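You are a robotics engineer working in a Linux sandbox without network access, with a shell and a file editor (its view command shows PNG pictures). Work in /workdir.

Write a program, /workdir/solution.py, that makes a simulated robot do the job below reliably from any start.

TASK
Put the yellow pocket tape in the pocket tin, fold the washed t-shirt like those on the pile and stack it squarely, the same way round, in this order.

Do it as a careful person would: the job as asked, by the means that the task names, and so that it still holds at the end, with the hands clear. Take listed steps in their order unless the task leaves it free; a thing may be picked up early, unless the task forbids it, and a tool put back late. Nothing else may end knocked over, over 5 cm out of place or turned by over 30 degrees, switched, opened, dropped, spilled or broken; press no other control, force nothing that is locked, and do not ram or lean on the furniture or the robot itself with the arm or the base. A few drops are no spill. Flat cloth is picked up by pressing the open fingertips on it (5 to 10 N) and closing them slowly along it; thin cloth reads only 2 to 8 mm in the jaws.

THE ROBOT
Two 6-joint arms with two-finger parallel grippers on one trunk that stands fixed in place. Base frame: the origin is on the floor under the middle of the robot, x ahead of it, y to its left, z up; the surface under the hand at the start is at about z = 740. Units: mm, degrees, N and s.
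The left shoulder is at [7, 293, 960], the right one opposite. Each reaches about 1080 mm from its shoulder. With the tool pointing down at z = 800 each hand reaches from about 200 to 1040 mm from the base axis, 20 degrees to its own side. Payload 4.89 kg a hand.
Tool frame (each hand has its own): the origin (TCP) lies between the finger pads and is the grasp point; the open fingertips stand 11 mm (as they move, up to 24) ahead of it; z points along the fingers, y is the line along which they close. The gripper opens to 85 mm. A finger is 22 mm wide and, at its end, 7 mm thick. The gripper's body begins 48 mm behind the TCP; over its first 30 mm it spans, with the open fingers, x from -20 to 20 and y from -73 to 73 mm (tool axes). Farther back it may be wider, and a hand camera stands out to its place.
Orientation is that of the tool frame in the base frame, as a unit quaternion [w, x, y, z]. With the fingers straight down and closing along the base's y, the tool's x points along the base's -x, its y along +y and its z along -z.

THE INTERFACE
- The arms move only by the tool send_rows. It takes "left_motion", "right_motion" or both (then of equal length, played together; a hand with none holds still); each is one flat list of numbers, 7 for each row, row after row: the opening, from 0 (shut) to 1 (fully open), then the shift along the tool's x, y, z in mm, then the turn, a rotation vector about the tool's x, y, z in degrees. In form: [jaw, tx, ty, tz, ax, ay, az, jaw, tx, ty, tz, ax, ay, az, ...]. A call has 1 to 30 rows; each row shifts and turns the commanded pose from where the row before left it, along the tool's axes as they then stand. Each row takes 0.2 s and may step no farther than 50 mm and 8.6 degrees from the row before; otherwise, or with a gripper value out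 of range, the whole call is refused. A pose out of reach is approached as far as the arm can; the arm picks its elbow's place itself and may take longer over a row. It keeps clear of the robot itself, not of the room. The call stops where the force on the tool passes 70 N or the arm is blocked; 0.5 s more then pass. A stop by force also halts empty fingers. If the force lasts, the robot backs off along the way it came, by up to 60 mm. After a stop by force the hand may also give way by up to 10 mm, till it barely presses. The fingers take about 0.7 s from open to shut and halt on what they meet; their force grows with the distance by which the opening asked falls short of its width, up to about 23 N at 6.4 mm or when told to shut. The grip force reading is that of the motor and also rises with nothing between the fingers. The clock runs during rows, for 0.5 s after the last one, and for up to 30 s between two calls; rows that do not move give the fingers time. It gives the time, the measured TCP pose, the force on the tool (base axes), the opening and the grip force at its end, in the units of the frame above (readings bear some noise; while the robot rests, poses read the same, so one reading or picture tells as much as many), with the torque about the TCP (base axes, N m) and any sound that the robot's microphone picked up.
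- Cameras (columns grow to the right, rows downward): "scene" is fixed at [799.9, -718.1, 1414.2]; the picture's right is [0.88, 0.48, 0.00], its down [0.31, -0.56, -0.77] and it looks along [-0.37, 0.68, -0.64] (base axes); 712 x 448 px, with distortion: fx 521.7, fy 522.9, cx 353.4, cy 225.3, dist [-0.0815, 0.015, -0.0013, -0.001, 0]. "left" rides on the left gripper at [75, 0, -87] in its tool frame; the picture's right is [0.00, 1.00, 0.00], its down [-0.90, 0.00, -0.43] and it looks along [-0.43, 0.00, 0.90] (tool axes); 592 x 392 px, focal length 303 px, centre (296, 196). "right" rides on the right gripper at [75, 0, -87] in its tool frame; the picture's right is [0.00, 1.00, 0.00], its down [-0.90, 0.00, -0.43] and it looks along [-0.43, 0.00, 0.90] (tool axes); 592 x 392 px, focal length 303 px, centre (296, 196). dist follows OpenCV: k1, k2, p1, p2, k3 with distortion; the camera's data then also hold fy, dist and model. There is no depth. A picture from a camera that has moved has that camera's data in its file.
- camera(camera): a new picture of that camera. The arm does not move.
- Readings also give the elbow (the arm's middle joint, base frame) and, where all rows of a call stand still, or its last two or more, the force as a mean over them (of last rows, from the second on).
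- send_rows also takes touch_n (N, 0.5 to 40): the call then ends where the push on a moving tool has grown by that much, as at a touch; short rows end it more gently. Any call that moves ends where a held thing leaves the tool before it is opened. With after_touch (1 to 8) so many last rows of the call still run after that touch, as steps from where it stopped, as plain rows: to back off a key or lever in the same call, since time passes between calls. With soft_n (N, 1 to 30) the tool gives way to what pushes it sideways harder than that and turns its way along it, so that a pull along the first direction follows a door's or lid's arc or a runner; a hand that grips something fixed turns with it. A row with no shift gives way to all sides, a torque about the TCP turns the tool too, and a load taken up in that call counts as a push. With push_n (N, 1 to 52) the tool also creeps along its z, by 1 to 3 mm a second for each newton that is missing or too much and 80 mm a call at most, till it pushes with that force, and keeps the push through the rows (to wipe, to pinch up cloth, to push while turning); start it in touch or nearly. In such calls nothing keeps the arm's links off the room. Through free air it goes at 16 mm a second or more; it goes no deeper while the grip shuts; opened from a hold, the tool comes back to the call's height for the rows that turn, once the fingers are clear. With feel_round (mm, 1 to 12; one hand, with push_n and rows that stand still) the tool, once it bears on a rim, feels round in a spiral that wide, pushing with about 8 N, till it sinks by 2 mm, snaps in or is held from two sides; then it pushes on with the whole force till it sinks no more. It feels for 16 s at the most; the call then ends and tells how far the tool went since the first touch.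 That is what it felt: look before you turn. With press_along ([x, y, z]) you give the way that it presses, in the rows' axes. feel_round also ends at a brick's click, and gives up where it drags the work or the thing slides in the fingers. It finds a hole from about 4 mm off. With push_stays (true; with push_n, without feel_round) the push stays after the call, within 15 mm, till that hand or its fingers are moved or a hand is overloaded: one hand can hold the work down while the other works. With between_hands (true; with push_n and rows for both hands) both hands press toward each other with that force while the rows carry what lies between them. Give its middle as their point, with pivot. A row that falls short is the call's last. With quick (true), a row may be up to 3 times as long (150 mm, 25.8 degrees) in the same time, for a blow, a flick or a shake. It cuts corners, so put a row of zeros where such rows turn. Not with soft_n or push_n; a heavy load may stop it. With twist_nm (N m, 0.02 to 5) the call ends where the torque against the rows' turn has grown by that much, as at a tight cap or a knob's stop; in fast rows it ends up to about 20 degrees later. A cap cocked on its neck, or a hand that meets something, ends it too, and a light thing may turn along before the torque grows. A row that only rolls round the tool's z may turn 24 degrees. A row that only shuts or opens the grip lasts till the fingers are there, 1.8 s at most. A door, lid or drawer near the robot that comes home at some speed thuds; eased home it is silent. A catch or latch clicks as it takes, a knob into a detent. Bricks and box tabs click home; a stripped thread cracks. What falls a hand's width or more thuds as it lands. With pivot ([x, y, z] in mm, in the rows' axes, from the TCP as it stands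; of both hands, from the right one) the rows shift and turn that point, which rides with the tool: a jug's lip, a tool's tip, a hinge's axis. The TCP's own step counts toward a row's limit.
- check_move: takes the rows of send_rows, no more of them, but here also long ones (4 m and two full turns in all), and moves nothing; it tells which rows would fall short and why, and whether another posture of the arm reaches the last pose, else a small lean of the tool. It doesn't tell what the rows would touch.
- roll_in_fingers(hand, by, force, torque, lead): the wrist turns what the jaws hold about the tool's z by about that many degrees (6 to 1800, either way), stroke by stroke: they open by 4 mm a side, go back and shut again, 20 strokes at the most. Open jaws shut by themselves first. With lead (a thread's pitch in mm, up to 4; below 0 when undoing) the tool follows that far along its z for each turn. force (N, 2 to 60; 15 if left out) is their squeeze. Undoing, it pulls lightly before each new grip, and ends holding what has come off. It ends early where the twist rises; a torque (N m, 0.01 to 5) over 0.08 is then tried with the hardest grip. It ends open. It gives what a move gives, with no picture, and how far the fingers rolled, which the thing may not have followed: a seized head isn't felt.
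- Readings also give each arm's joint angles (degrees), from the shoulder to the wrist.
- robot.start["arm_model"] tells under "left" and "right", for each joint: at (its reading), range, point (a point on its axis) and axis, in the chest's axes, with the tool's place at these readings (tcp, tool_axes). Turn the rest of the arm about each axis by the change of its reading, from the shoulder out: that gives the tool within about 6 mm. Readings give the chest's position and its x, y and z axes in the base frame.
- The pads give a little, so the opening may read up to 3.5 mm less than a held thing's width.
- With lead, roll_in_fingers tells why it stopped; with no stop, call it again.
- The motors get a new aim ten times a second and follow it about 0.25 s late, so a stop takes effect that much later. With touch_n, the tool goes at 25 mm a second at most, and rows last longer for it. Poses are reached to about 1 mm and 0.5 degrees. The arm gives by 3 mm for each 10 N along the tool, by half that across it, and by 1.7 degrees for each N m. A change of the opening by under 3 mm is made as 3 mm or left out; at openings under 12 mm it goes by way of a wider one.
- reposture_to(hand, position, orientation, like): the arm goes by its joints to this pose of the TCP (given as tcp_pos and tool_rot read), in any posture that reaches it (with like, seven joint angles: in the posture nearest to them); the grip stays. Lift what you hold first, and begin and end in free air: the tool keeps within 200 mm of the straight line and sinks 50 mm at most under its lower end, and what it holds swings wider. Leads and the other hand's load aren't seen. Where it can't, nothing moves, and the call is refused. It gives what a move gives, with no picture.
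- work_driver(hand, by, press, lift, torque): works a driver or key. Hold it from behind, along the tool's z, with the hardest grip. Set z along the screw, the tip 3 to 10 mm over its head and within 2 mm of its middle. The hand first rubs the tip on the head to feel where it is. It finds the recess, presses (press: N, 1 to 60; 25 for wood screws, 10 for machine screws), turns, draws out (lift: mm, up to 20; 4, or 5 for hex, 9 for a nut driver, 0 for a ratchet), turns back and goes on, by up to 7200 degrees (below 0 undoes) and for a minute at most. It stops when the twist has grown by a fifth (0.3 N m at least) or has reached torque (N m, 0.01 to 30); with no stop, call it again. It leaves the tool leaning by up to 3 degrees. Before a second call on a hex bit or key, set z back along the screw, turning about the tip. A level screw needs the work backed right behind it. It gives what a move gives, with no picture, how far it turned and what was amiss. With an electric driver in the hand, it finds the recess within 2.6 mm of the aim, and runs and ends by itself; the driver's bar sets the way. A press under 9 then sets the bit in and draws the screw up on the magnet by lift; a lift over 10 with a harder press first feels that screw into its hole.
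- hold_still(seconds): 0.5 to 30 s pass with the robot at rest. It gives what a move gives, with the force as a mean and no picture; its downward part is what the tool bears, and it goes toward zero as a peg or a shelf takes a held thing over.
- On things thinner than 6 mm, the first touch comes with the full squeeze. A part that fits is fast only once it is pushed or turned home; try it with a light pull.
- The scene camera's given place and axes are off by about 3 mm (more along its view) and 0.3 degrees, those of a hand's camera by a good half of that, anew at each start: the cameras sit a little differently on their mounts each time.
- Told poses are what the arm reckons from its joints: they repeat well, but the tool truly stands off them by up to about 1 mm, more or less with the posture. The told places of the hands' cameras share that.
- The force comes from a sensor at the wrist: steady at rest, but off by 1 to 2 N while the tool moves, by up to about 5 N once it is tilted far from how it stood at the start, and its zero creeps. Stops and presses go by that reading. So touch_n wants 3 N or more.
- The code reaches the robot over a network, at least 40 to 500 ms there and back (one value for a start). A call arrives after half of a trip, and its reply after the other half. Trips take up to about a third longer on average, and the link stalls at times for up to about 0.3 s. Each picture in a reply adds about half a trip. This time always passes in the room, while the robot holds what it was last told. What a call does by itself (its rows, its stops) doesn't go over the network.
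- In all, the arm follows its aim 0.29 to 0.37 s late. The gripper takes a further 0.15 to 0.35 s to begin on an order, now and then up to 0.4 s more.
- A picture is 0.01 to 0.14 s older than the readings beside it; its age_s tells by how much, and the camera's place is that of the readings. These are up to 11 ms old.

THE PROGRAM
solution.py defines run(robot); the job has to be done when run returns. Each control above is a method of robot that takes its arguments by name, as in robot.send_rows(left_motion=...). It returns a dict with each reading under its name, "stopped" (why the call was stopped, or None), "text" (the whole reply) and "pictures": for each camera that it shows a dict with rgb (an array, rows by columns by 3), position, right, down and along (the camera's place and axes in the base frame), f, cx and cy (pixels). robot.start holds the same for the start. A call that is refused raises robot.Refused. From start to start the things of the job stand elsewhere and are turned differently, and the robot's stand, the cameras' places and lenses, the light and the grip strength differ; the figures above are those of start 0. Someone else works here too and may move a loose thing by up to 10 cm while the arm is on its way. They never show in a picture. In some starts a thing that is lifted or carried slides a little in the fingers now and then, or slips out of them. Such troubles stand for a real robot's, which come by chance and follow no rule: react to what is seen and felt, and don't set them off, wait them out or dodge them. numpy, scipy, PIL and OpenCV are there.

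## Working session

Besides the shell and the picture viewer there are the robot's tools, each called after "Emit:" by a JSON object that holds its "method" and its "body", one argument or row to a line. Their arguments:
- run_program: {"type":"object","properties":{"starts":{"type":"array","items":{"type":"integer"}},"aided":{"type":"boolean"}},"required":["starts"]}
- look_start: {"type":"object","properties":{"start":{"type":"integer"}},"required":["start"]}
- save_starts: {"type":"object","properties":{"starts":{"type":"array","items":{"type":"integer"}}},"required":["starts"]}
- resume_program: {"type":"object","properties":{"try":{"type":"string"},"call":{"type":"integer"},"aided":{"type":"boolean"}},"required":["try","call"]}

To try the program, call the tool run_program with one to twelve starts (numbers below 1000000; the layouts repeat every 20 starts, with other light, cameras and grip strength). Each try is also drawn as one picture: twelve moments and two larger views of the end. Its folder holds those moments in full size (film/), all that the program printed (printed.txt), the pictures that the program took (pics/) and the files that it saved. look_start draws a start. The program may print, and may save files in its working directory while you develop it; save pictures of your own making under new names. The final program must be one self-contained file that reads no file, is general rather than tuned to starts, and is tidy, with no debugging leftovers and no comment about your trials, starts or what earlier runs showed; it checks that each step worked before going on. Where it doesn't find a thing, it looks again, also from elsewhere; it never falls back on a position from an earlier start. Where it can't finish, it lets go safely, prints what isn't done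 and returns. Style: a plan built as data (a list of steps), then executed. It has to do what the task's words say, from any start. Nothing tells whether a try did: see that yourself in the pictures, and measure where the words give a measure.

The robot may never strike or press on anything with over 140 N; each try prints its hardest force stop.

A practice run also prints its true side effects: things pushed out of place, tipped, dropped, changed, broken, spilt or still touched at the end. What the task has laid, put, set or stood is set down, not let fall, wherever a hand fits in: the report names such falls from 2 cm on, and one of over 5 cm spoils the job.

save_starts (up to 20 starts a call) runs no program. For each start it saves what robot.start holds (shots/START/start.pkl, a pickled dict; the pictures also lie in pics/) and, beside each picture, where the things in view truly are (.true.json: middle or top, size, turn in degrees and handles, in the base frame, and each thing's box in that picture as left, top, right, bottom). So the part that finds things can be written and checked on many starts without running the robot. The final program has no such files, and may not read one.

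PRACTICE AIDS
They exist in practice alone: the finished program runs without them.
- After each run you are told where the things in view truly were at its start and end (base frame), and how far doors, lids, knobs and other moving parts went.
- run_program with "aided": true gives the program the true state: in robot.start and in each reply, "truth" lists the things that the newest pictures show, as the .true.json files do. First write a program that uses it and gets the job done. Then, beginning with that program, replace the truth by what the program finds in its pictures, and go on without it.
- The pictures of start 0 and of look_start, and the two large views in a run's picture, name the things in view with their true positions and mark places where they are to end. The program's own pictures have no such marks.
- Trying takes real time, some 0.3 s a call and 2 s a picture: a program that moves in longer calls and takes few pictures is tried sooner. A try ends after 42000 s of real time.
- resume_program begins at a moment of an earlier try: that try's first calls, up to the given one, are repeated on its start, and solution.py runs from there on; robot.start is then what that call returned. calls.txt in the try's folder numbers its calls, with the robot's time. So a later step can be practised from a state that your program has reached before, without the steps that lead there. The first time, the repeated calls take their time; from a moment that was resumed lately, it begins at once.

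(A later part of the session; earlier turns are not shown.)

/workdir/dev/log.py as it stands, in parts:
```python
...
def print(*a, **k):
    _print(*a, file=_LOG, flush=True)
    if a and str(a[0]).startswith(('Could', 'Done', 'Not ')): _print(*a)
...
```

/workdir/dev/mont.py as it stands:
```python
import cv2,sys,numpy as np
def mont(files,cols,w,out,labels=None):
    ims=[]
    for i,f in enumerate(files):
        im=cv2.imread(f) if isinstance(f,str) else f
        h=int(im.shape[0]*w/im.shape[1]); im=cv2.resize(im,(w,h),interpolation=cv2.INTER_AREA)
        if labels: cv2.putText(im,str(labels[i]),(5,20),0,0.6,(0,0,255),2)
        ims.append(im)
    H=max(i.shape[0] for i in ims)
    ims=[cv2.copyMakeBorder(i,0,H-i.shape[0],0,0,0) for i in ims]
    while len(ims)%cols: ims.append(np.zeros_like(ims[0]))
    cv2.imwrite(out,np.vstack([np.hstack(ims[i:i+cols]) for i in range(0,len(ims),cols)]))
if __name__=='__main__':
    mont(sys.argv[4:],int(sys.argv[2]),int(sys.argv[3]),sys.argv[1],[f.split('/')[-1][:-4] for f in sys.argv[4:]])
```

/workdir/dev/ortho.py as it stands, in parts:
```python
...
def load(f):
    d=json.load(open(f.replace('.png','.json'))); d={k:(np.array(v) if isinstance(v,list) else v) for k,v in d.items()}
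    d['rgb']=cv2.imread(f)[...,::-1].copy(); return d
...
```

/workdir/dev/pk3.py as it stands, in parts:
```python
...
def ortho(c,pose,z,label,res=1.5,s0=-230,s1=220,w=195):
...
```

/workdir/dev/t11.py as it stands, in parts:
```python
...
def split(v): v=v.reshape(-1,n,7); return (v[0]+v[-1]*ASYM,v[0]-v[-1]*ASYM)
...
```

View /workdir/dev/a.png

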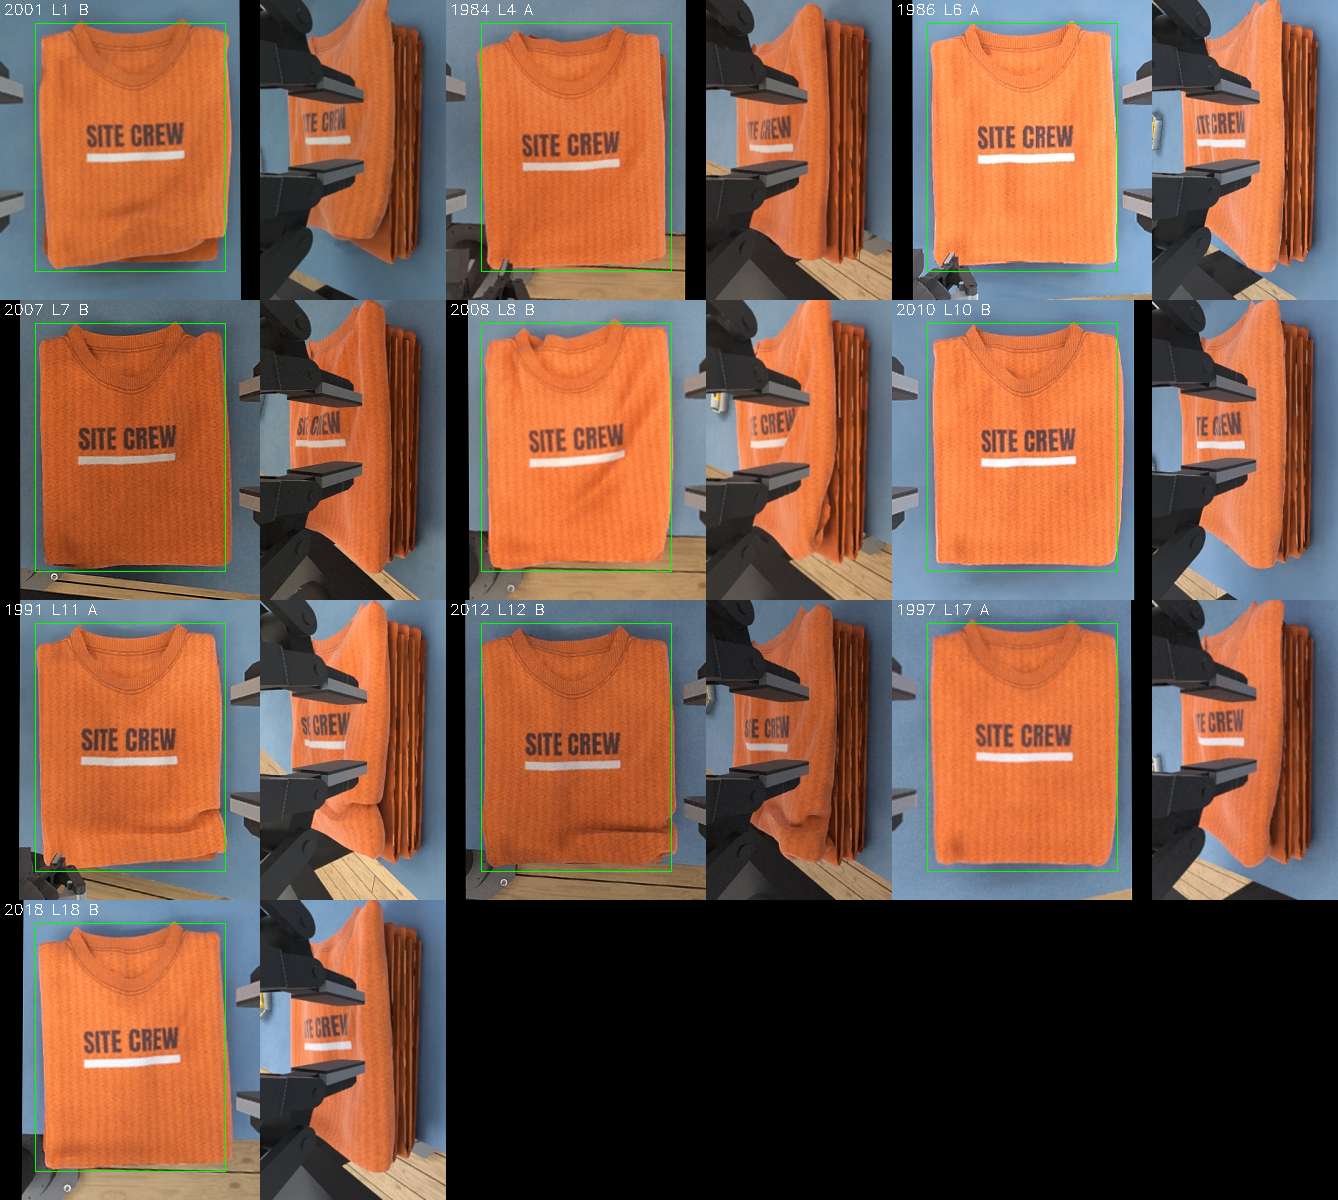

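```bash
cd /workdir/dev; ls ../runs/020_start2012/pics | tr '\n' ' '; cat > t16.py <<'E'
import sys,glob,pickle,json,numpy as np,cv2
from mont import mont
cells=[]
for n in sys.argv[2:]:
    d=glob.glob(f'/workdir/runs/{sys.argv[1]}_start{n}')[0]; S=sorted(glob.glob(d+'/pics/*scene.png')); pose=pickle.load(open(d+'/stack.pkl','rb'))['pose']
    for f in S[-3:]:
        c=json.load(open(f[:-4]+'.json')) if glob.glob(f[:-4]+'.json') else json.load(open('/workdir/start0/pics/000_scene.json'))
        r=np.array([c['right'],c['down'],c['along']])@(np.r_[pose[:2],930]-c['position']); u,v=r[:2]/r[2]*c['f']+[c['cx'],c['cy']]
        im=cv2.getRectSubPix(cv2.imread(f),(300,300),(u,v)); cv2.putText(im,n,(3,14),0,.5,(255,255,255)); cells.append(im)
mont(cells,6,300,'a.png')
E
python t16.py 020 2001 2012 2007 2010 2018 2008
```

```text
000_left.json 000_left.png 000_right.json 000_right.png 000_scene.json 000_scene.png 002_left.json 002_left.png 003_right.json 003_right.png 006_left.json 006_left.png 007_right.json 007_right.png 010_left.json 010_left.png 012_left.json 012_left.png 024_left.json 024_left.png 027_left.json 027_left.png 029_right.json 029_right.png 033_left.json 033_left.png 034_right.json 034_right.png 040_scene.json 040_scene.png 042_scene.json 042_scene.png 046_scene.json 046_scene.png 051_right.json 051_right.png 054_right.json 054_right.png 064_right.json 064_right.png 067_right.json 067_right.png 071_left.json 071_left.png 072_right.json 072_right.png 078_scene.json 078_scene.png 080_scene.json 080_scene.png 083_scene.json 083_scene.png 085_scene.json 085_scene.png 090_right.json 090_right.png 092_right.json 092_right.png 102_right.json 102_right.png 
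```

View /workdir/dev/a.png

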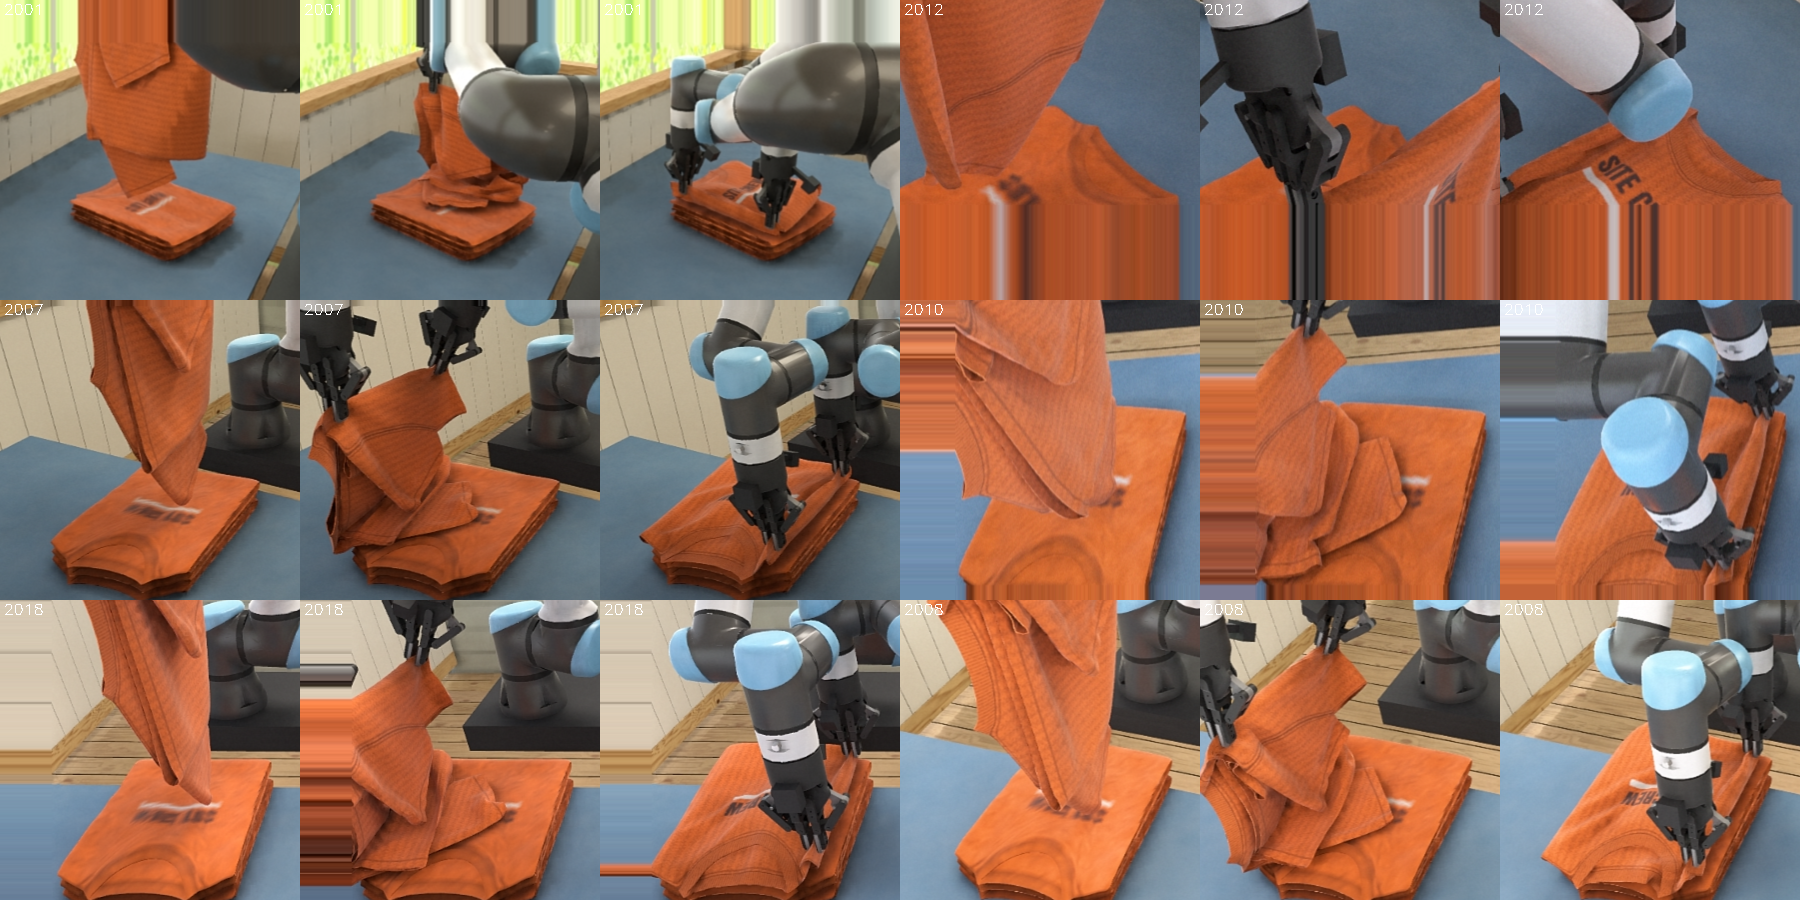

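```bash
cd /workdir/dev; python - <<'E'
import sys,glob,pickle,json,numpy as np,cv2
from mont import mont
for d in sorted(glob.glob('/workdir/runs/0[12][09]_start*')):
    try: c=json.load(open(d+'/pics/000_scene.json')); print(d[-9:],np.round(c['position']),np.round(c['along'],2),round(c['f']))
    except Exception as e: pass
cells=[]
for n in (2001,1991):
    d=f'/workdir/runs/020_start{n}'; S=sorted(glob.glob(d+'/pics/*scene.png')); pose=pickle.load(open(d+'/stack.pkl','rb'))['pose']
    for f in S[-3:]:
        c=json.load(open(f[:-4]+'.json')) if glob.glob(f[:-4]+'.json') else json.load(open(d+'/pics/000_scene.json'))
        r=np.array([c['right'],c['down'],c['along']])@(np.r_[pose[:2],900]-c['position']); u,v=r[:2]/r[2]*c['f']+[c['cx'],c['cy']]
        im=cv2.resize(cv2.getRectSubPix(cv2.imread(f),(220,220),(u,v)),(550,550),interpolation=cv2.INTER_CUBIC); cells.append(im)
mont(cells,3,550,'a.png')
E
```

```text
10_start1 [ 885.   73. 1567.] [-0.58 -0.13 -0.8 ] 485
0_start14 [1120. -219. 1377.] [-0.73  0.25 -0.64] 502
0_start16 [ 664.  692. 1405.] [-0.25 -0.73 -0.63] 497
10_start2 [ 943. -508. 1836.] [-0.4   0.42 -0.82] 560
10_start4 [1211. -226. 1800.] [-0.62  0.15 -0.77] 560
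10_start6 [1144. -198. 1804.] [-0.62  0.16 -0.77] 560
start1002 [1094. -260. 1826.] [-0.56  0.2  -0.8 ] 560
start1022 [ 888.  431. 1455.] [-0.49 -0.52 -0.7 ] 506
start1042 [ 998.  215. 1473.] [-0.6  -0.32 -0.73] 522
start1062 [1058. -126. 1397.] [-0.74  0.14 -0.65] 500
start1082 [1012.   98. 1465.] [-0.65 -0.2  -0.73] 514
start1102 [ 961.  305. 1471.] [-0.55 -0.41 -0.73] 510
start1122 [1023. -118. 1559.] [-0.63  0.16 -0.76] 512
start1142 [1096. -409. 1784.] [-0.54  0.34 -0.77] 560
start1162 [ 309.  744. 1327.] [ 0.2  -0.84 -0.51] 507
start1182 [ 993.  287. 1428.] [-0.6  -0.39 -0.69] 510
start1202 [ 971.  -58. 1576.] [-0.6  -0.07 -0.8 ] 536
start1222 [1002.  -47. 1592.] [-0.61 -0.08 -0.79] 553
start1980 [1400. -301. 2113.] [-0.63  0.11 -0.77] 560
start1984 [1062. -576. 1806.] [-0.45  0.45 -0.77] 560
start1986 [ 989. -166. 1476.] [-0.69  0.12 -0.72] 461
start1991 [1023. -301. 1500.] [-0.56  0.35 -0.75] 466
start1997 [1119.    8. 1368.] [-0.78 -0.18 -0.6 ] 559
start1999 [ 968.  193. 1524.] [-0.6  -0.29 -0.75] 560
start2001 [  74.  669. 1355.] [ 0.43 -0.73 -0.53] 522
start2007 [1116.  222. 1366.] [-0.75 -0.34 -0.56] 560
start2008 [1000.   33. 1494.] [-0.64 -0.2  -0.74] 554
start2010 [1057. -112. 1554.] [-0.68  0.08 -0.73] 542
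start2012 [ 150. -722. 1422.] [ 0.41  0.72 -0.56] 560
start2018 [1129.  -10. 1361.] [-0.8  -0.01 -0.6 ] 519
```

View /workdir/dev/a.png

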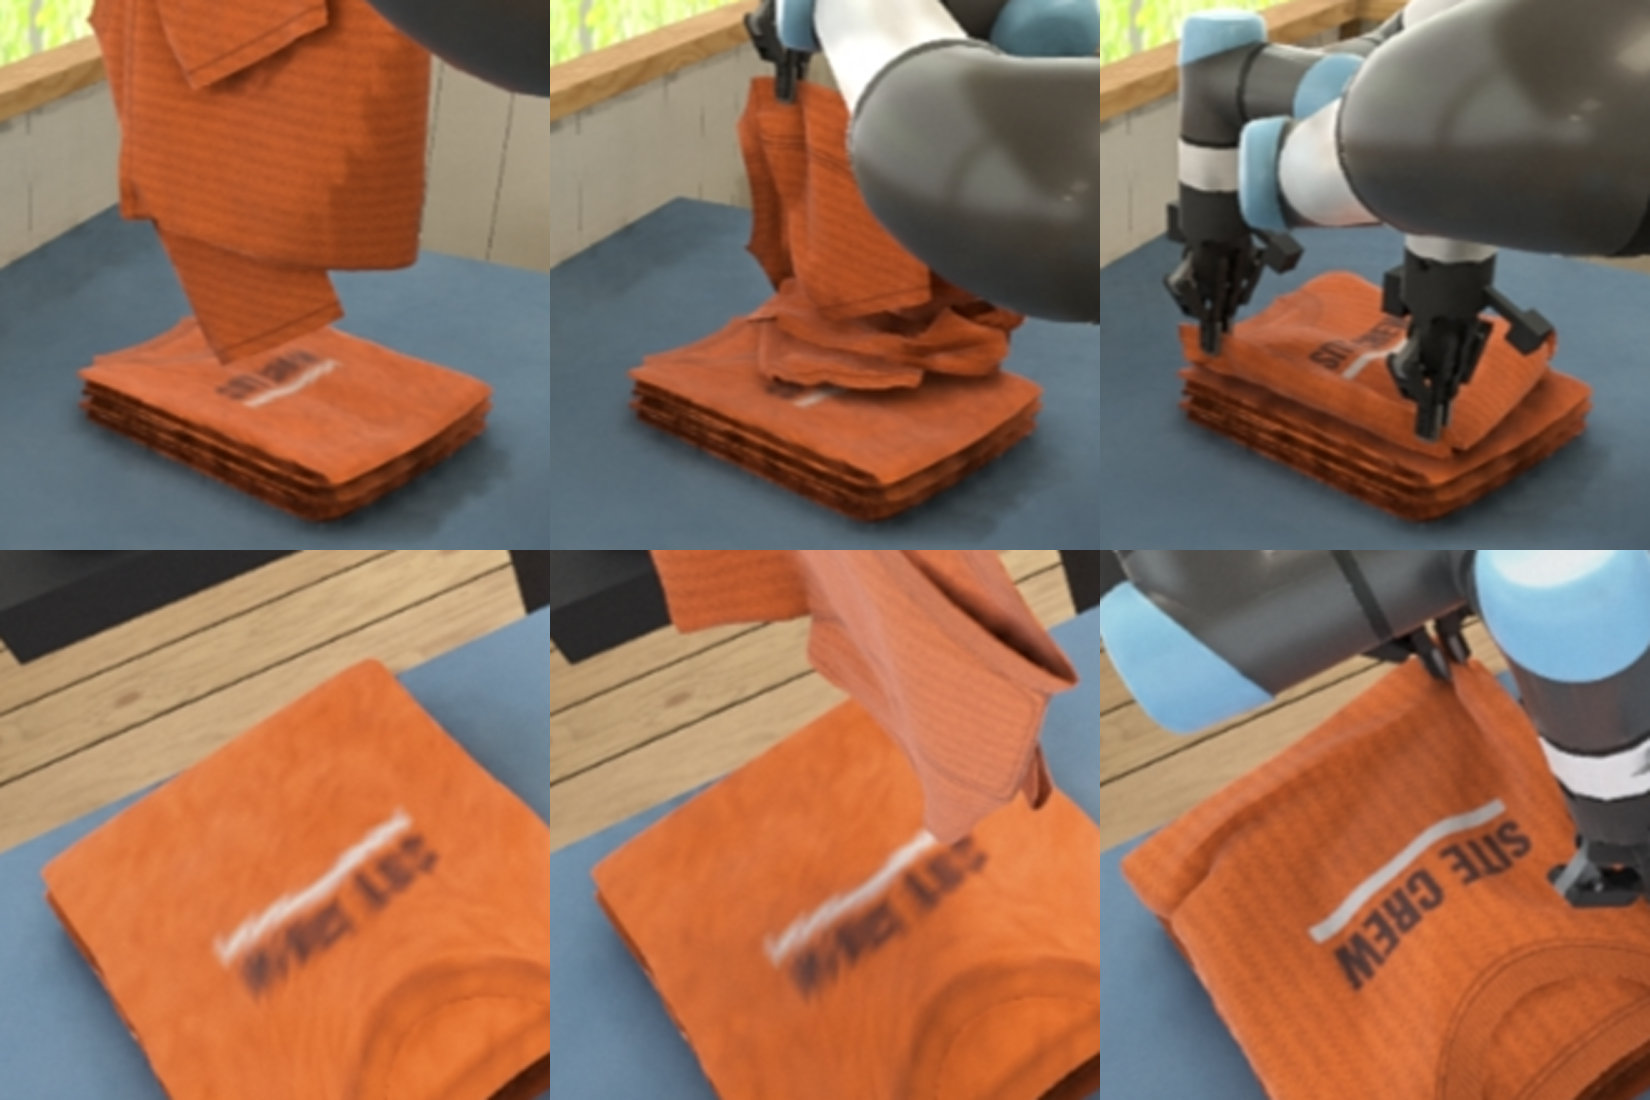

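```bash
cd /workdir/runs; for n in 2001 1991 2012 2008 1984 1986 2007 2010 1997 2018; do echo "== $n"; grep -h "grip<pinch<fold<fold_across\|grip<pinch<fold<fold_onto\| fold<fold_onto" 020_start$n/log.txt | cut -c1-13,54-170; grep -h "found pile\|found stack\|found half" 020_start$n/log.txt | tail -n 4 | head -n 3| cut -c1-80; done
```

```text
== 2001
 70.2 ( 477)  | [573  24 743  90   0   2] F[-1 -1  7] w4.0 | [ 574 -406  742   90    0    0] F[-2  0  8] w4.0 
157.3 (2149)  | [726  86 745 -88   0   0] F[-2  0  8] w8.0 | [ 738 -175  745  -87    0   -1] F[-1  0  8] w7.6 
161.4 (2373)  | [ 626   83 1239  -87   -8   -7] F[ 0 -1  0] w7.6 | [ 639 -180 1239  -88   -4   -4] F[ 0  1 -1] w7.2 
166.1 (2603)  | [ 393 -346 1305  -14    6  -32] F[2 1 0] w7.6 | [ 646 -411 1304  -14    7   -7] F[-1  1 -1] w7.2 
173.4 (3052)  | [ 369 -515 1016  -14    3  -30] F[2 0 1] w7.6 | [ 620 -579 1028  -14    0   -2] F[-1  0 -1] w7.2 
177.9 (3389)  | [ 401 -320  818  -14    0    0] F[ 0 -1  1] w7.6 | [ 653 -382  819  -14    0    0] F[0 0 0] w7.2 
   found pile [ 515.7 -460.2  -14.1] shift [1.3 5.6 1.3] []
   found half-folded shirt [577.1 447.6 -87.4] shift [-0.3  1.5 -0.1] 
   found stack [ 522.1 -468.9  -13.4] shift [ 8.3 -6.9  0.7] []
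== 1991
 82.3 ( 532)  | [719  25 742  90   0   2] F[1 0 9] w3.9 | [ 720 -405  742   90    0    0] F[1 1 8] w3.9 
175.2 (2334)  | [752 144 744 -80   0  -1] F[-1  0  8] w8.2 | [ 799 -110  745  -80    0    1] F[0 1 8] w6.6 
179.6 (2584)  | [ 654  125 1239  -80   -6   -4] F[1 0 0] w7.0 | [ 699 -126 1239  -80    5   -5] F[ 0  1 -1] w6.2 
185.1 (2905)  | [ 405 -334 1304   13    6  -31] F[4 1 0] w6.6 | [ 657 -274 1303   13    6   -2] F[ 0  0 -1] w6.2 
193.1 (3436)  | [ 398 -306  819   14    1    1] F[ 2 -1  0] w6.6 | [ 650 -244  818   14    0    0] F[ 0 -1  0] w6.2 
   found pile [ 564.1 -377.9   13.5] shift [-3.6  7.1  1.6] []
   found half-folded shirt [557.2 484.2 -79.9] shift [-0.   2.1 -0.1] 
   found stack [ 568.  -376.7   14.9] shift [4.1 0.3 1.4] []
== 2012
 78.1 ( 873)  | [627 -74 742  90   0  -1] F[-1  0  9] w4.4 | [ 625 -504  743  -90    0    0] F[-2  0  7] w4.1 
162.6 (2518)  | [672 -56 747   8  15   3] F[0 0 8] w6.0 | [929 -10 747  10  13   2] F[ 2 -1  8] w8.3 
166.8 (2843)  | [ 691 -154 1237  -39   48   23] F[ 2  2 -1] w4.8 | [ 945 -109 1237   10   31   24] F[ 0  0 -2] w7.1 
171.4 (3118)  | [ 285 -352 1302    3   20  -23] F[ 0  0 -2] w4.4 | [ 546 -335 1302    4   10    6] F[ 0  0 -2] w7.1 
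179.1 (3543)  | [ 314 -522 1017    4    0  -28] F[-1  0  0] w4.1 | [ 572 -503 1028    4   -2    1] F[-1 -1 -1] w7.1 
183.7 (3859)  | [ 285 -324  818    4    6   -1] F[ 0 -1  2] w4.1 | [ 544 -304  819    4   10    0] F[ 0 -1  0] w7.1 
   found pile [ 436.2 -422.4    4.1] shift [3.3 7.4 1.1] []
   found half-folded shirt [ 330.5 -249.2   10. ] shift [ 0.7  4.7 -0.7] 
   found stack [ 436.7 -424.5    5.7] shift [ 0.4 -2.1  1.7] []
== 2008
 82.3 ( 530)  | [675 -75 743  90   0  -1] F[ 0 -1  8] w4.0 | [ 675 -505  743   90    0    0] F[-2  1 10] w4.0 
168.4 (2281)  | [ 716  -83  747 -172   15    2] F[1 0 8] w8.4 | [975 -48 748   8  19   3] F[-1 -1  8] w6.4 
172.6 (2509)  | [ 728 -181 1238 -188   39   -8] F[ 2 -5  0] w7.2 | [ 984 -148 1237    7   34   49] F[ 1 -2  0] w6.0 
177.0 (2754)  | [ 303 -352 1302 -179   10  -25] F[ 1 -5  0] w7.2 | [ 563 -345 1302    1    4    1] F[-1  0  0] w6.0 
183.9 (3200)  | [ 324 -520 1016 -178    6  -27] F[ 0 -5  1] w7.2 | [ 582 -514 1029    2    7   -5] F[0 0 0] w6.0 
188.2 (3527)  | [ 302 -322  819 -179    9   -1] F[ 1 -2  1] w7.6 | [ 562 -315  819    1   12    0] F[0 0 1] w6.0 
   found half-folded shirt None shift None 
   found half-folded shirt [ 365.7 -261.7    7.5] shift [-2.1  5.7 -0.8] 
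   found stack [ 454.2 -431.2    2.6] shift [ 4.5 -4.1  1.2] []
== 1984
 87.9 ( 900)  | [677 -77 743  90   0  -2] F[2 0 7] w4.0 | [ 680 -507  743   91    0    0] F[-1  2  8] w3.6 
176.5 (2551)  | [ 701  -88  746 -171   14    2] F[ 2 -2  8] w7.9 | [959 -50 747   8  16   2] F[-1  1  7] w7.6 
180.6 (2848)  | [ 715 -189 1237 -177   37   -7] F[ 2  0 -3] w7.2 | [ 971 -148 1238    8   33   41] F[-3  1  2] w7.2 
184.9 (3102)  | [ 293 -299 1302 -178   15  -16] F[ 2  0 -1] w7.2 | [ 553 -288 1301    3   14    8] F[-2  0  0] w7.2 
192.0 (3571)  | [ 292 -270  819 -177   12    2] F[ 1 -1  2] w7.6 | [ 552 -257  818    3   14    0] F[-1 -1  0] w7.2 
   found pile [ 442.2 -372.     2.8] shift [9.3 7.3 1.1] []
   found half-folded shirt [ 352.9 -270.6    8.2] shift [ 0.3  4.9 -0.3] 
   found stack [ 439.3 -367.     3.8] shift [-2.7  5.2  1. ] []
== 1986
 77.3 ( 555)  | [623 -25 742  90   0   3] F[-1 -1  8] w4.0 | [ 622 -455  742   90    0   -1] F[-2  1  7] w4.0 
169.9 (2495)  | [725  14 745 -96   0  -2] F[ 0 -1  8] w6.5 | [ 698 -243  744  -96    0    0] F[1 2 8] w7.2 
174.2 (2804)  | [ 626   23 1239  -96   -5   -8] F[ 0 -1  0] w6.5 | [ 599 -233 1239  -96   -1   -3] F[ 0  1 -1] w7.2 
179.3 (3110)  | [ 381 -361 1303   -4   10  -31] F[ 1 -1  1] w5.9 | [ 639 -378 1304   -4    9   -2] F[ 0  0 -1] w6.8 
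187.2 (3643)  | [ 382 -333  819   -3    1    0] F[ 0 -1  1] w5.6 | [ 641 -350  818   -4    0    0] F[0 0 0] w6.8 
   found pile [ 519.5 -449.6   -3.7] shift [12.6  6.9  0.2] []
   found half-folded shirt [630.1 394.4 -95.9] shift [ 0.1  1.2 -0.1] 
   found stack [ 524.7 -452.2   -2.9] shift [ 5.4 -2.2  0.8] []
== 2007
 78.0 ( 626)  | [574  26 742 -90   0   1] F[-2 -1  8] w4.0 | [ 575 -404  743   90    0    0] F[-3  1  8] w4.0 
161.2 (2324)  | [736 157 744 -72  -1   1] F[-2 -2  8] w6.8 | [816 -89 745 -72   0   1] F[0 1 8] w8.5 
165.3 (2564)  | [ 639  126 1239  -72   -3   -1] F[-1  0 -1] w6.5 | [ 723 -118 1239  -72    6    2] F[ 0  0 -1] w7.9 
170.6 (2917)  | [ 281 -365 1304    7    2  -28] F[1 2 0] w5.9 | [ 536 -334 1302    6    5   -1] F[-1  1  0] w7.9 
177.6 (3363)  | [ 313 -531 1017    7    6  -32] F[1 1 0] w5.9 | [ 572 -501 1028    7    1   -9] F[-1  0 -1] w7.9 
181.9 (3699)  | [ 275 -335  818    7    0    0] F[ 0 -1  2] w5.6 | [ 532 -305  819    7   -1    0] F[-1  0  0] w7.9 
   found pile [ 431.3 -426.1    6.6] shift [-4.1  3.1  1.5] []
   found half-folded shirt [495.9 466.8 -72. ] shift [-0.1  1.6 -0.2] 
   found stack [ 434.8 -431.9    8.6] shift [ 2.9 -6.1  2.1] []
== 2010
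 72.3 ( 472)  | [624 -31 743  90   0   1] F[-2  0  8] w4.0 | [ 623 -460  742   90    0    0] F[-1  1  9] w4.0 
159.0 (2156)  | [763 113 745 -88   0   0] F[ 0 -2  8] w7.3 | [ 770 -147  744  -88    1    0] F[ 1 -1  8] w7.3 
163.3 (2398)  | [ 664  110 1239  -88   -2  -10] F[-1  0  0] w7.3 | [ 674 -149 1239  -89    4   -3] F[ 0  0 -1] w6.8 
167.8 (2633)  | [ 465 -311 1303  -10    0  -36] F[0 1 0] w6.8 | [ 722 -358 1305  -10    7   -7] F[ 0  0 -1] w6.4 
175.1 (3122)  | [ 451 -482 1015  -10   12  -27] F[ 0 -1  0] w6.8 | [ 707 -529 1028  -10   -1    0] F[ 0  0 -1] w6.4 
179.3 (3471)  | [ 471 -283  818  -10    0    0] F[ 0 -1  1] w6.4 | [ 725 -329  818  -10    0    0] F[ 0 -1  0] w6.4 
   found pile [ 594.8 -416.4  -10.2] shift [8.1 3.3 0.6] []
   found half-folded shirt [621.3 477.  -88.5] shift [-0.2  0.8 -0. ] 
   found stack [ 597.6 -425.   -10.2] shift [ 4.2 -8.  -0.1] []
== 1997
 64.2 ( 390)  | [ 672 -126  743   90    0    1] F[ 1 -1  7] w4.1 | [ 674 -556  742   90    0    0] F[-2  0  9] w4.4 
154.4 (2166)  | [734  52 745 -87   0  -2] F[ 0 -1  8] w8.5 | [ 746 -206  744  -88    0    0] F[0 1 8] w6.8 
158.6 (2396)  | [ 634   46 1238  -87   -5  -11] F[ 0  0 -1] w7.5 | [ 648 -213 1239  -88   -1   -3] F[ 0  1 -1] w6.5 
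163.5 (2642)  | [ 458 -343 1304  -11    1  -39] F[2 1 0] w5.1 | [ 712 -400 1302  -12    6  -12] F[-1  0 -1] w6.5 
170.7 (3157)  | [ 464 -314  819  -13    1    0] F[ 1 -1  1] w4.8 | [ 719 -371  818  -13    1    0] F[0 0 0] w6.5 
   found pile [ 582.1 -453.7  -12.5] shift [26.1  4.4 -0.3] []
   found half-folded shirt [586.1 414.5 -87.6] shift [-0.1  1.8 -0.2] 
   found stack [ 588.3 -458.3  -12.4] shift [ 7.1 -3.2  0.1] []
== 2018
 73.6 ( 536)  | [672  24 743 -90   0  -1] F[-1 -1  8] w3.5 | [ 672 -405  743   90    0   -1] F[-2  1  9] w4.0 
156.6 (2317)  | [ 643 -113  745 -155   -1    0] F[ 1 -2  9] w8.4 | [880  -4 746  25   5   2] F[ 1 -1  9] w8.4 
160.8 (2568)  | [ 686 -203 1238 -125   40   -3] F[0 1 0] w7.7 | [ 924  -94 1237   24   16   59] F[-2  0  1] w7.9 
165.3 (2847)  | [ 307 -339 1305 -176    9  -24] F[ 0 -1  0] w7.7 | [ 568 -331 1300    2    7    2] F[ 0  0 -1] w7.7 
172.6 (3320)  | [ 329 -510 1017 -178    5  -25] F[ 0 -2  1] w7.7 | [ 587 -502 1029    2    3   -4] F[ 0  0 -1] w7.7 
177.1 (3693)  | [ 307 -310  819 -178    0    0] F[ 1 -1  1] w7.7 | [ 566 -301  819    2    3    0] F[ 0 -1  0] w7.7 
   found pile [ 455.4 -414.6    1.9] shift [17.7  5.   0.1] []
   found half-folded shirt [ 363.1 -386.1   24.7] shift [ 2.5 -0.9  0.1] 
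   found stack [ 457.8 -420.6    5.5] shift [ 2.2 -6.1  3.6] []
```

```bash
cd /workdir/dev; cat > t17.py <<'E'
import sys,glob,pickle,json,re,numpy as np,cv2
from mont import mont
from pk3 import ortho
cells=[]
for n in sys.argv[2:]:
    d=glob.glob(f'/workdir/runs/{sys.argv[1]}_start{n}')[0]; log=open(d+'/log.txt').read()
    pose=[float(v) for v in re.findall(r'found half-folded shirt \[([^\]]*)\]',log)[-1].split()]
    R=sorted(glob.glob(d+'/pics/*')); L=[i for i,f in enumerate(R) if f.endswith('left.png')][-1]; f=[f for f in R[:L] if f.endswith('right.png')][-1]
    c=json.load(open(f[:-4]+'.json')); c['rgb']=cv2.imread(f)[...,::-1]
    im=ortho(c,pose,748,n,res=1.5,s0=300,s1=730,w=340)
    for s,t in ((368,132),(628,132),(338,0),(338,-140),(338,-249),(338,249)): cv2.circle(im,(int((340-t)/1.5),int((730-s)/1.5)),3,(255,0,0),-1)
    cells.append(im)
mont(cells,4,cells[0].shape[1],'a.png')
E
python t17.py 020 2001 1991 2012 2008 1984 1986 2007 2010 1997 2018
```

```text
(no output)
```

View /workdir/dev/a.png

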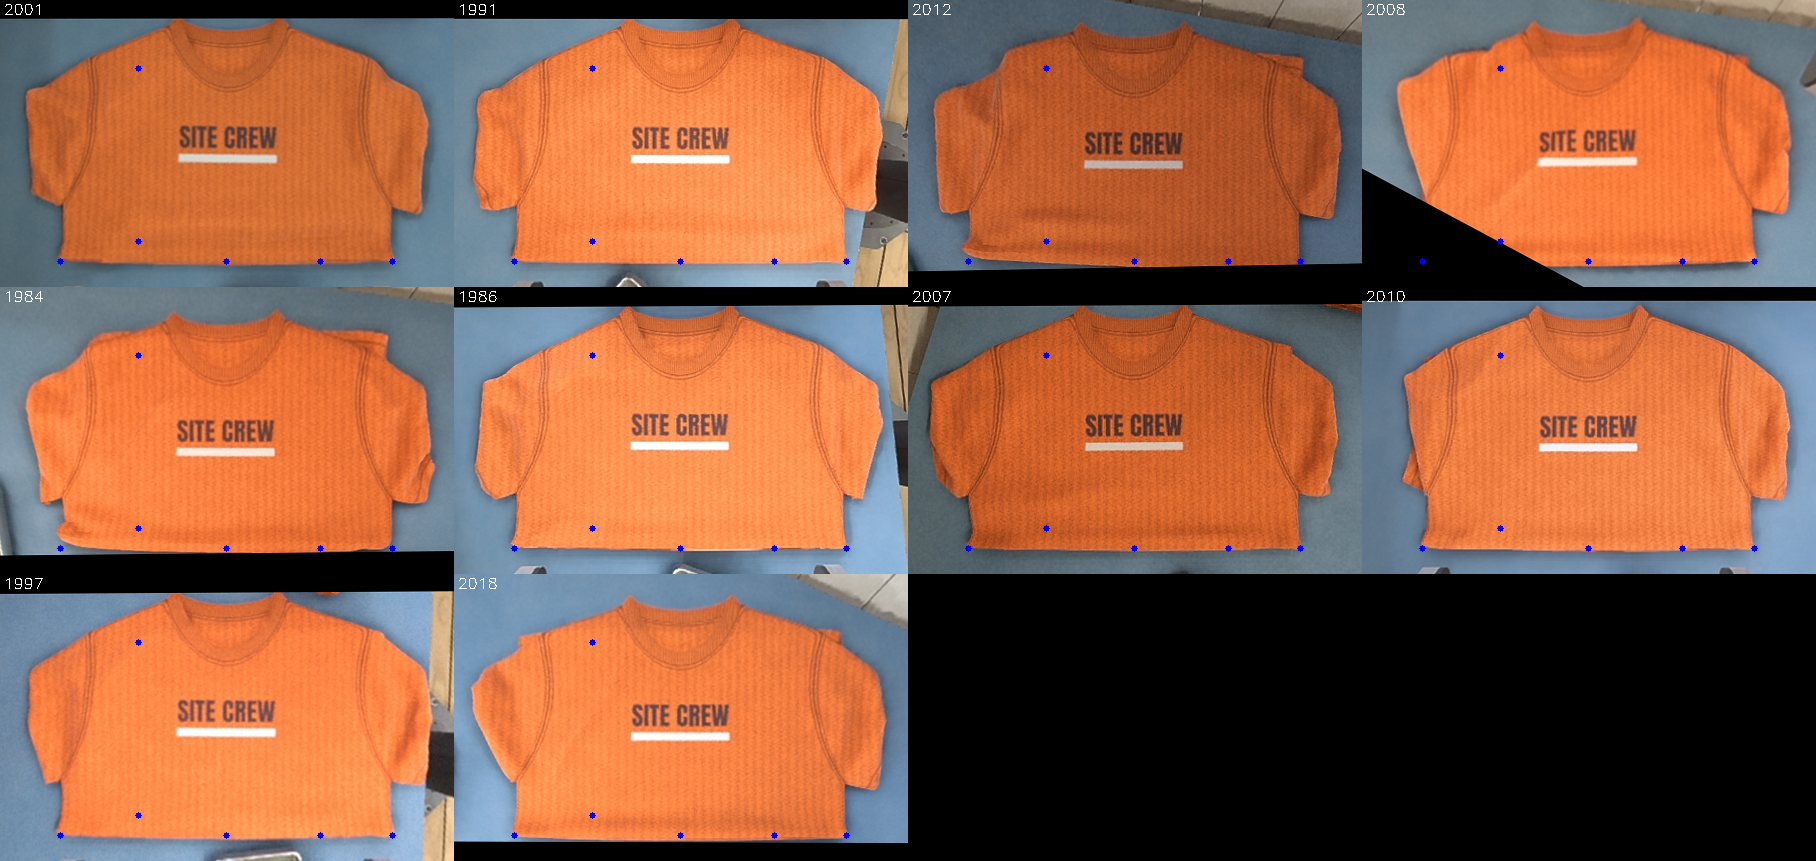

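```bash
cd /workdir/dev; cat > t18.py <<'E'
import sys,glob,pickle,json,re,numpy as np,cv2
from mont import mont
from pk3 import ortho
cells=[]
for n in sys.argv[2:]:
    d=glob.glob(f'/workdir/runs/{sys.argv[1]}_start{n}')[0]; log=open(d+'/log.txt').read()
    pose=[float(v) for v in re.findall(r'found half-folded shirt \[([^\]]*)\]',log)[-1].split()]
    R=sorted(glob.glob(d+'/pics/*')); L=[i for i,f in enumerate(R) if f.endswith('left.png')][-1]; f=[f for f in R[:L] if f.endswith('right.png')][-1]
    c=json.load(open(f[:-4]+'.json')); c['rgb']=cv2.imread(f)[...,::-1]
    im=ortho(c,pose,748,'',res=1.5,s0=300,s1=730,w=340); g=cv2.GaussianBlur(np.float32(im[...,1:]).mean(2),(0,0),2.0); m=np.median(g[120:250,100:350])
    im=cv2.cvtColor(np.uint8(np.clip(128+(g/m-1)*900,0,255)),cv2.COLOR_GRAY2BGR); cv2.putText(im,n,(3,14),0,.5,(0,255,0))
    cells.append(im)
mont(cells,4,cells[0].shape[1],'a.png')
E
python t18.py 020 2001 1991 2012 2008 1984 1986 2007 2010 1997 2018; grep -h " fold<fold_across" ../runs/020_start{2001,1991,2012,1986,2010}/log.txt | cut -c1-13,54-170
```

```text
 74.5 ( 742)  | [ 574   23 1136   90   13   12] F[ 0  0 -1] w3.6 | [ 573 -405 1136   90    3    0] F[ 0  0 -1] w4.0 
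 78.9 ( 972)  | [ 820 -250 1112    2   31  -33] F[0 2 0] w3.6 | [ 391 -265 1113    2    0   -7] F[ 0  0 -1] w3.6 
 87.1 (1384)  | [807 102 754   2   2 -10] F[ 0 -1  1] w3.6 | [379  87 752   2   0 -10] F[ 0 -1  1] w3.6 
 86.5 ( 818)  | [ 720   25 1135   90   13   12] F[-1 -1 -2] w3.9 | [ 721 -407 1136   90    2    0] F[ 0  1 -2] w3.9 
 91.1 (1039)  | [ 891 -169 1113   10   35  -30] F[ 3  0 -2] w3.5 | [ 468 -244 1113   10    1   -7] F[ 2  0 -1] w3.9 
 99.9 (1413)  | [832 176 752  10   3 -10] F[1 0 0] w3.5 | [406 103 753  10   2 -10] F[1 0 1] w3.9 
 82.2 (1129)  | [ 627  -75 1135   90   13   -7] F[-1  0 -1] w4.1 | [ 624 -505 1136  -90   15   -1] F[ 1  1 -1] w4.1 
 86.8 (1333)  | [ 994   77 1113   98   38  -12] F[-1  0 -1] w4.1 | [1055 -347 1115  -82   41    4] F[ 1  1 -2] w4.1 
 95.0 (1602)  | [645  28 753  98  10   0] F[1 0 1] w4.1 | [ 705 -398  753  -82   10    1] F[1 0 0] w4.1 
 81.4 ( 856)  | [ 622  -25 1135   90   13   16] F[0 0 0] w4.0 | [ 621 -454 1136   90    3   -1] F[ 0  0 -1] w4.0 
 86.5 (1114)  | [ 771 -328 1113   -6   32  -39] F[ 0 -2  1] w3.6 | [ 345 -284 1111   -6   -2   -7] F[ 1  0 -1] w4.0 
 95.2 (1515)  | [809  23 754  -6   2 -10] F[-1 -1  1] w3.6 | [379  68 752  -6  -2 -10] F[ 0 -1  1] w4.0 
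 76.3 ( 697)  | [ 623  -31 1136   90   13   13] F[-1 -2  0] w3.5 | [ 621 -462 1136   90    3    0] F[ 0  1 -2] w3.5 
 80.5 ( 948)  | [ 850 -219 1113    2   32  -32] F[-2  0  0] w3.5 | [ 421 -233 1111    2    0   -7] F[1 0 0] w3.5 
 88.5 (1381)  | [837 132 752   2   2 -10] F[ 0 -2  2] w3.5 | [410 119 753   2   0 -10] F[0 0 1] w3.5 
```

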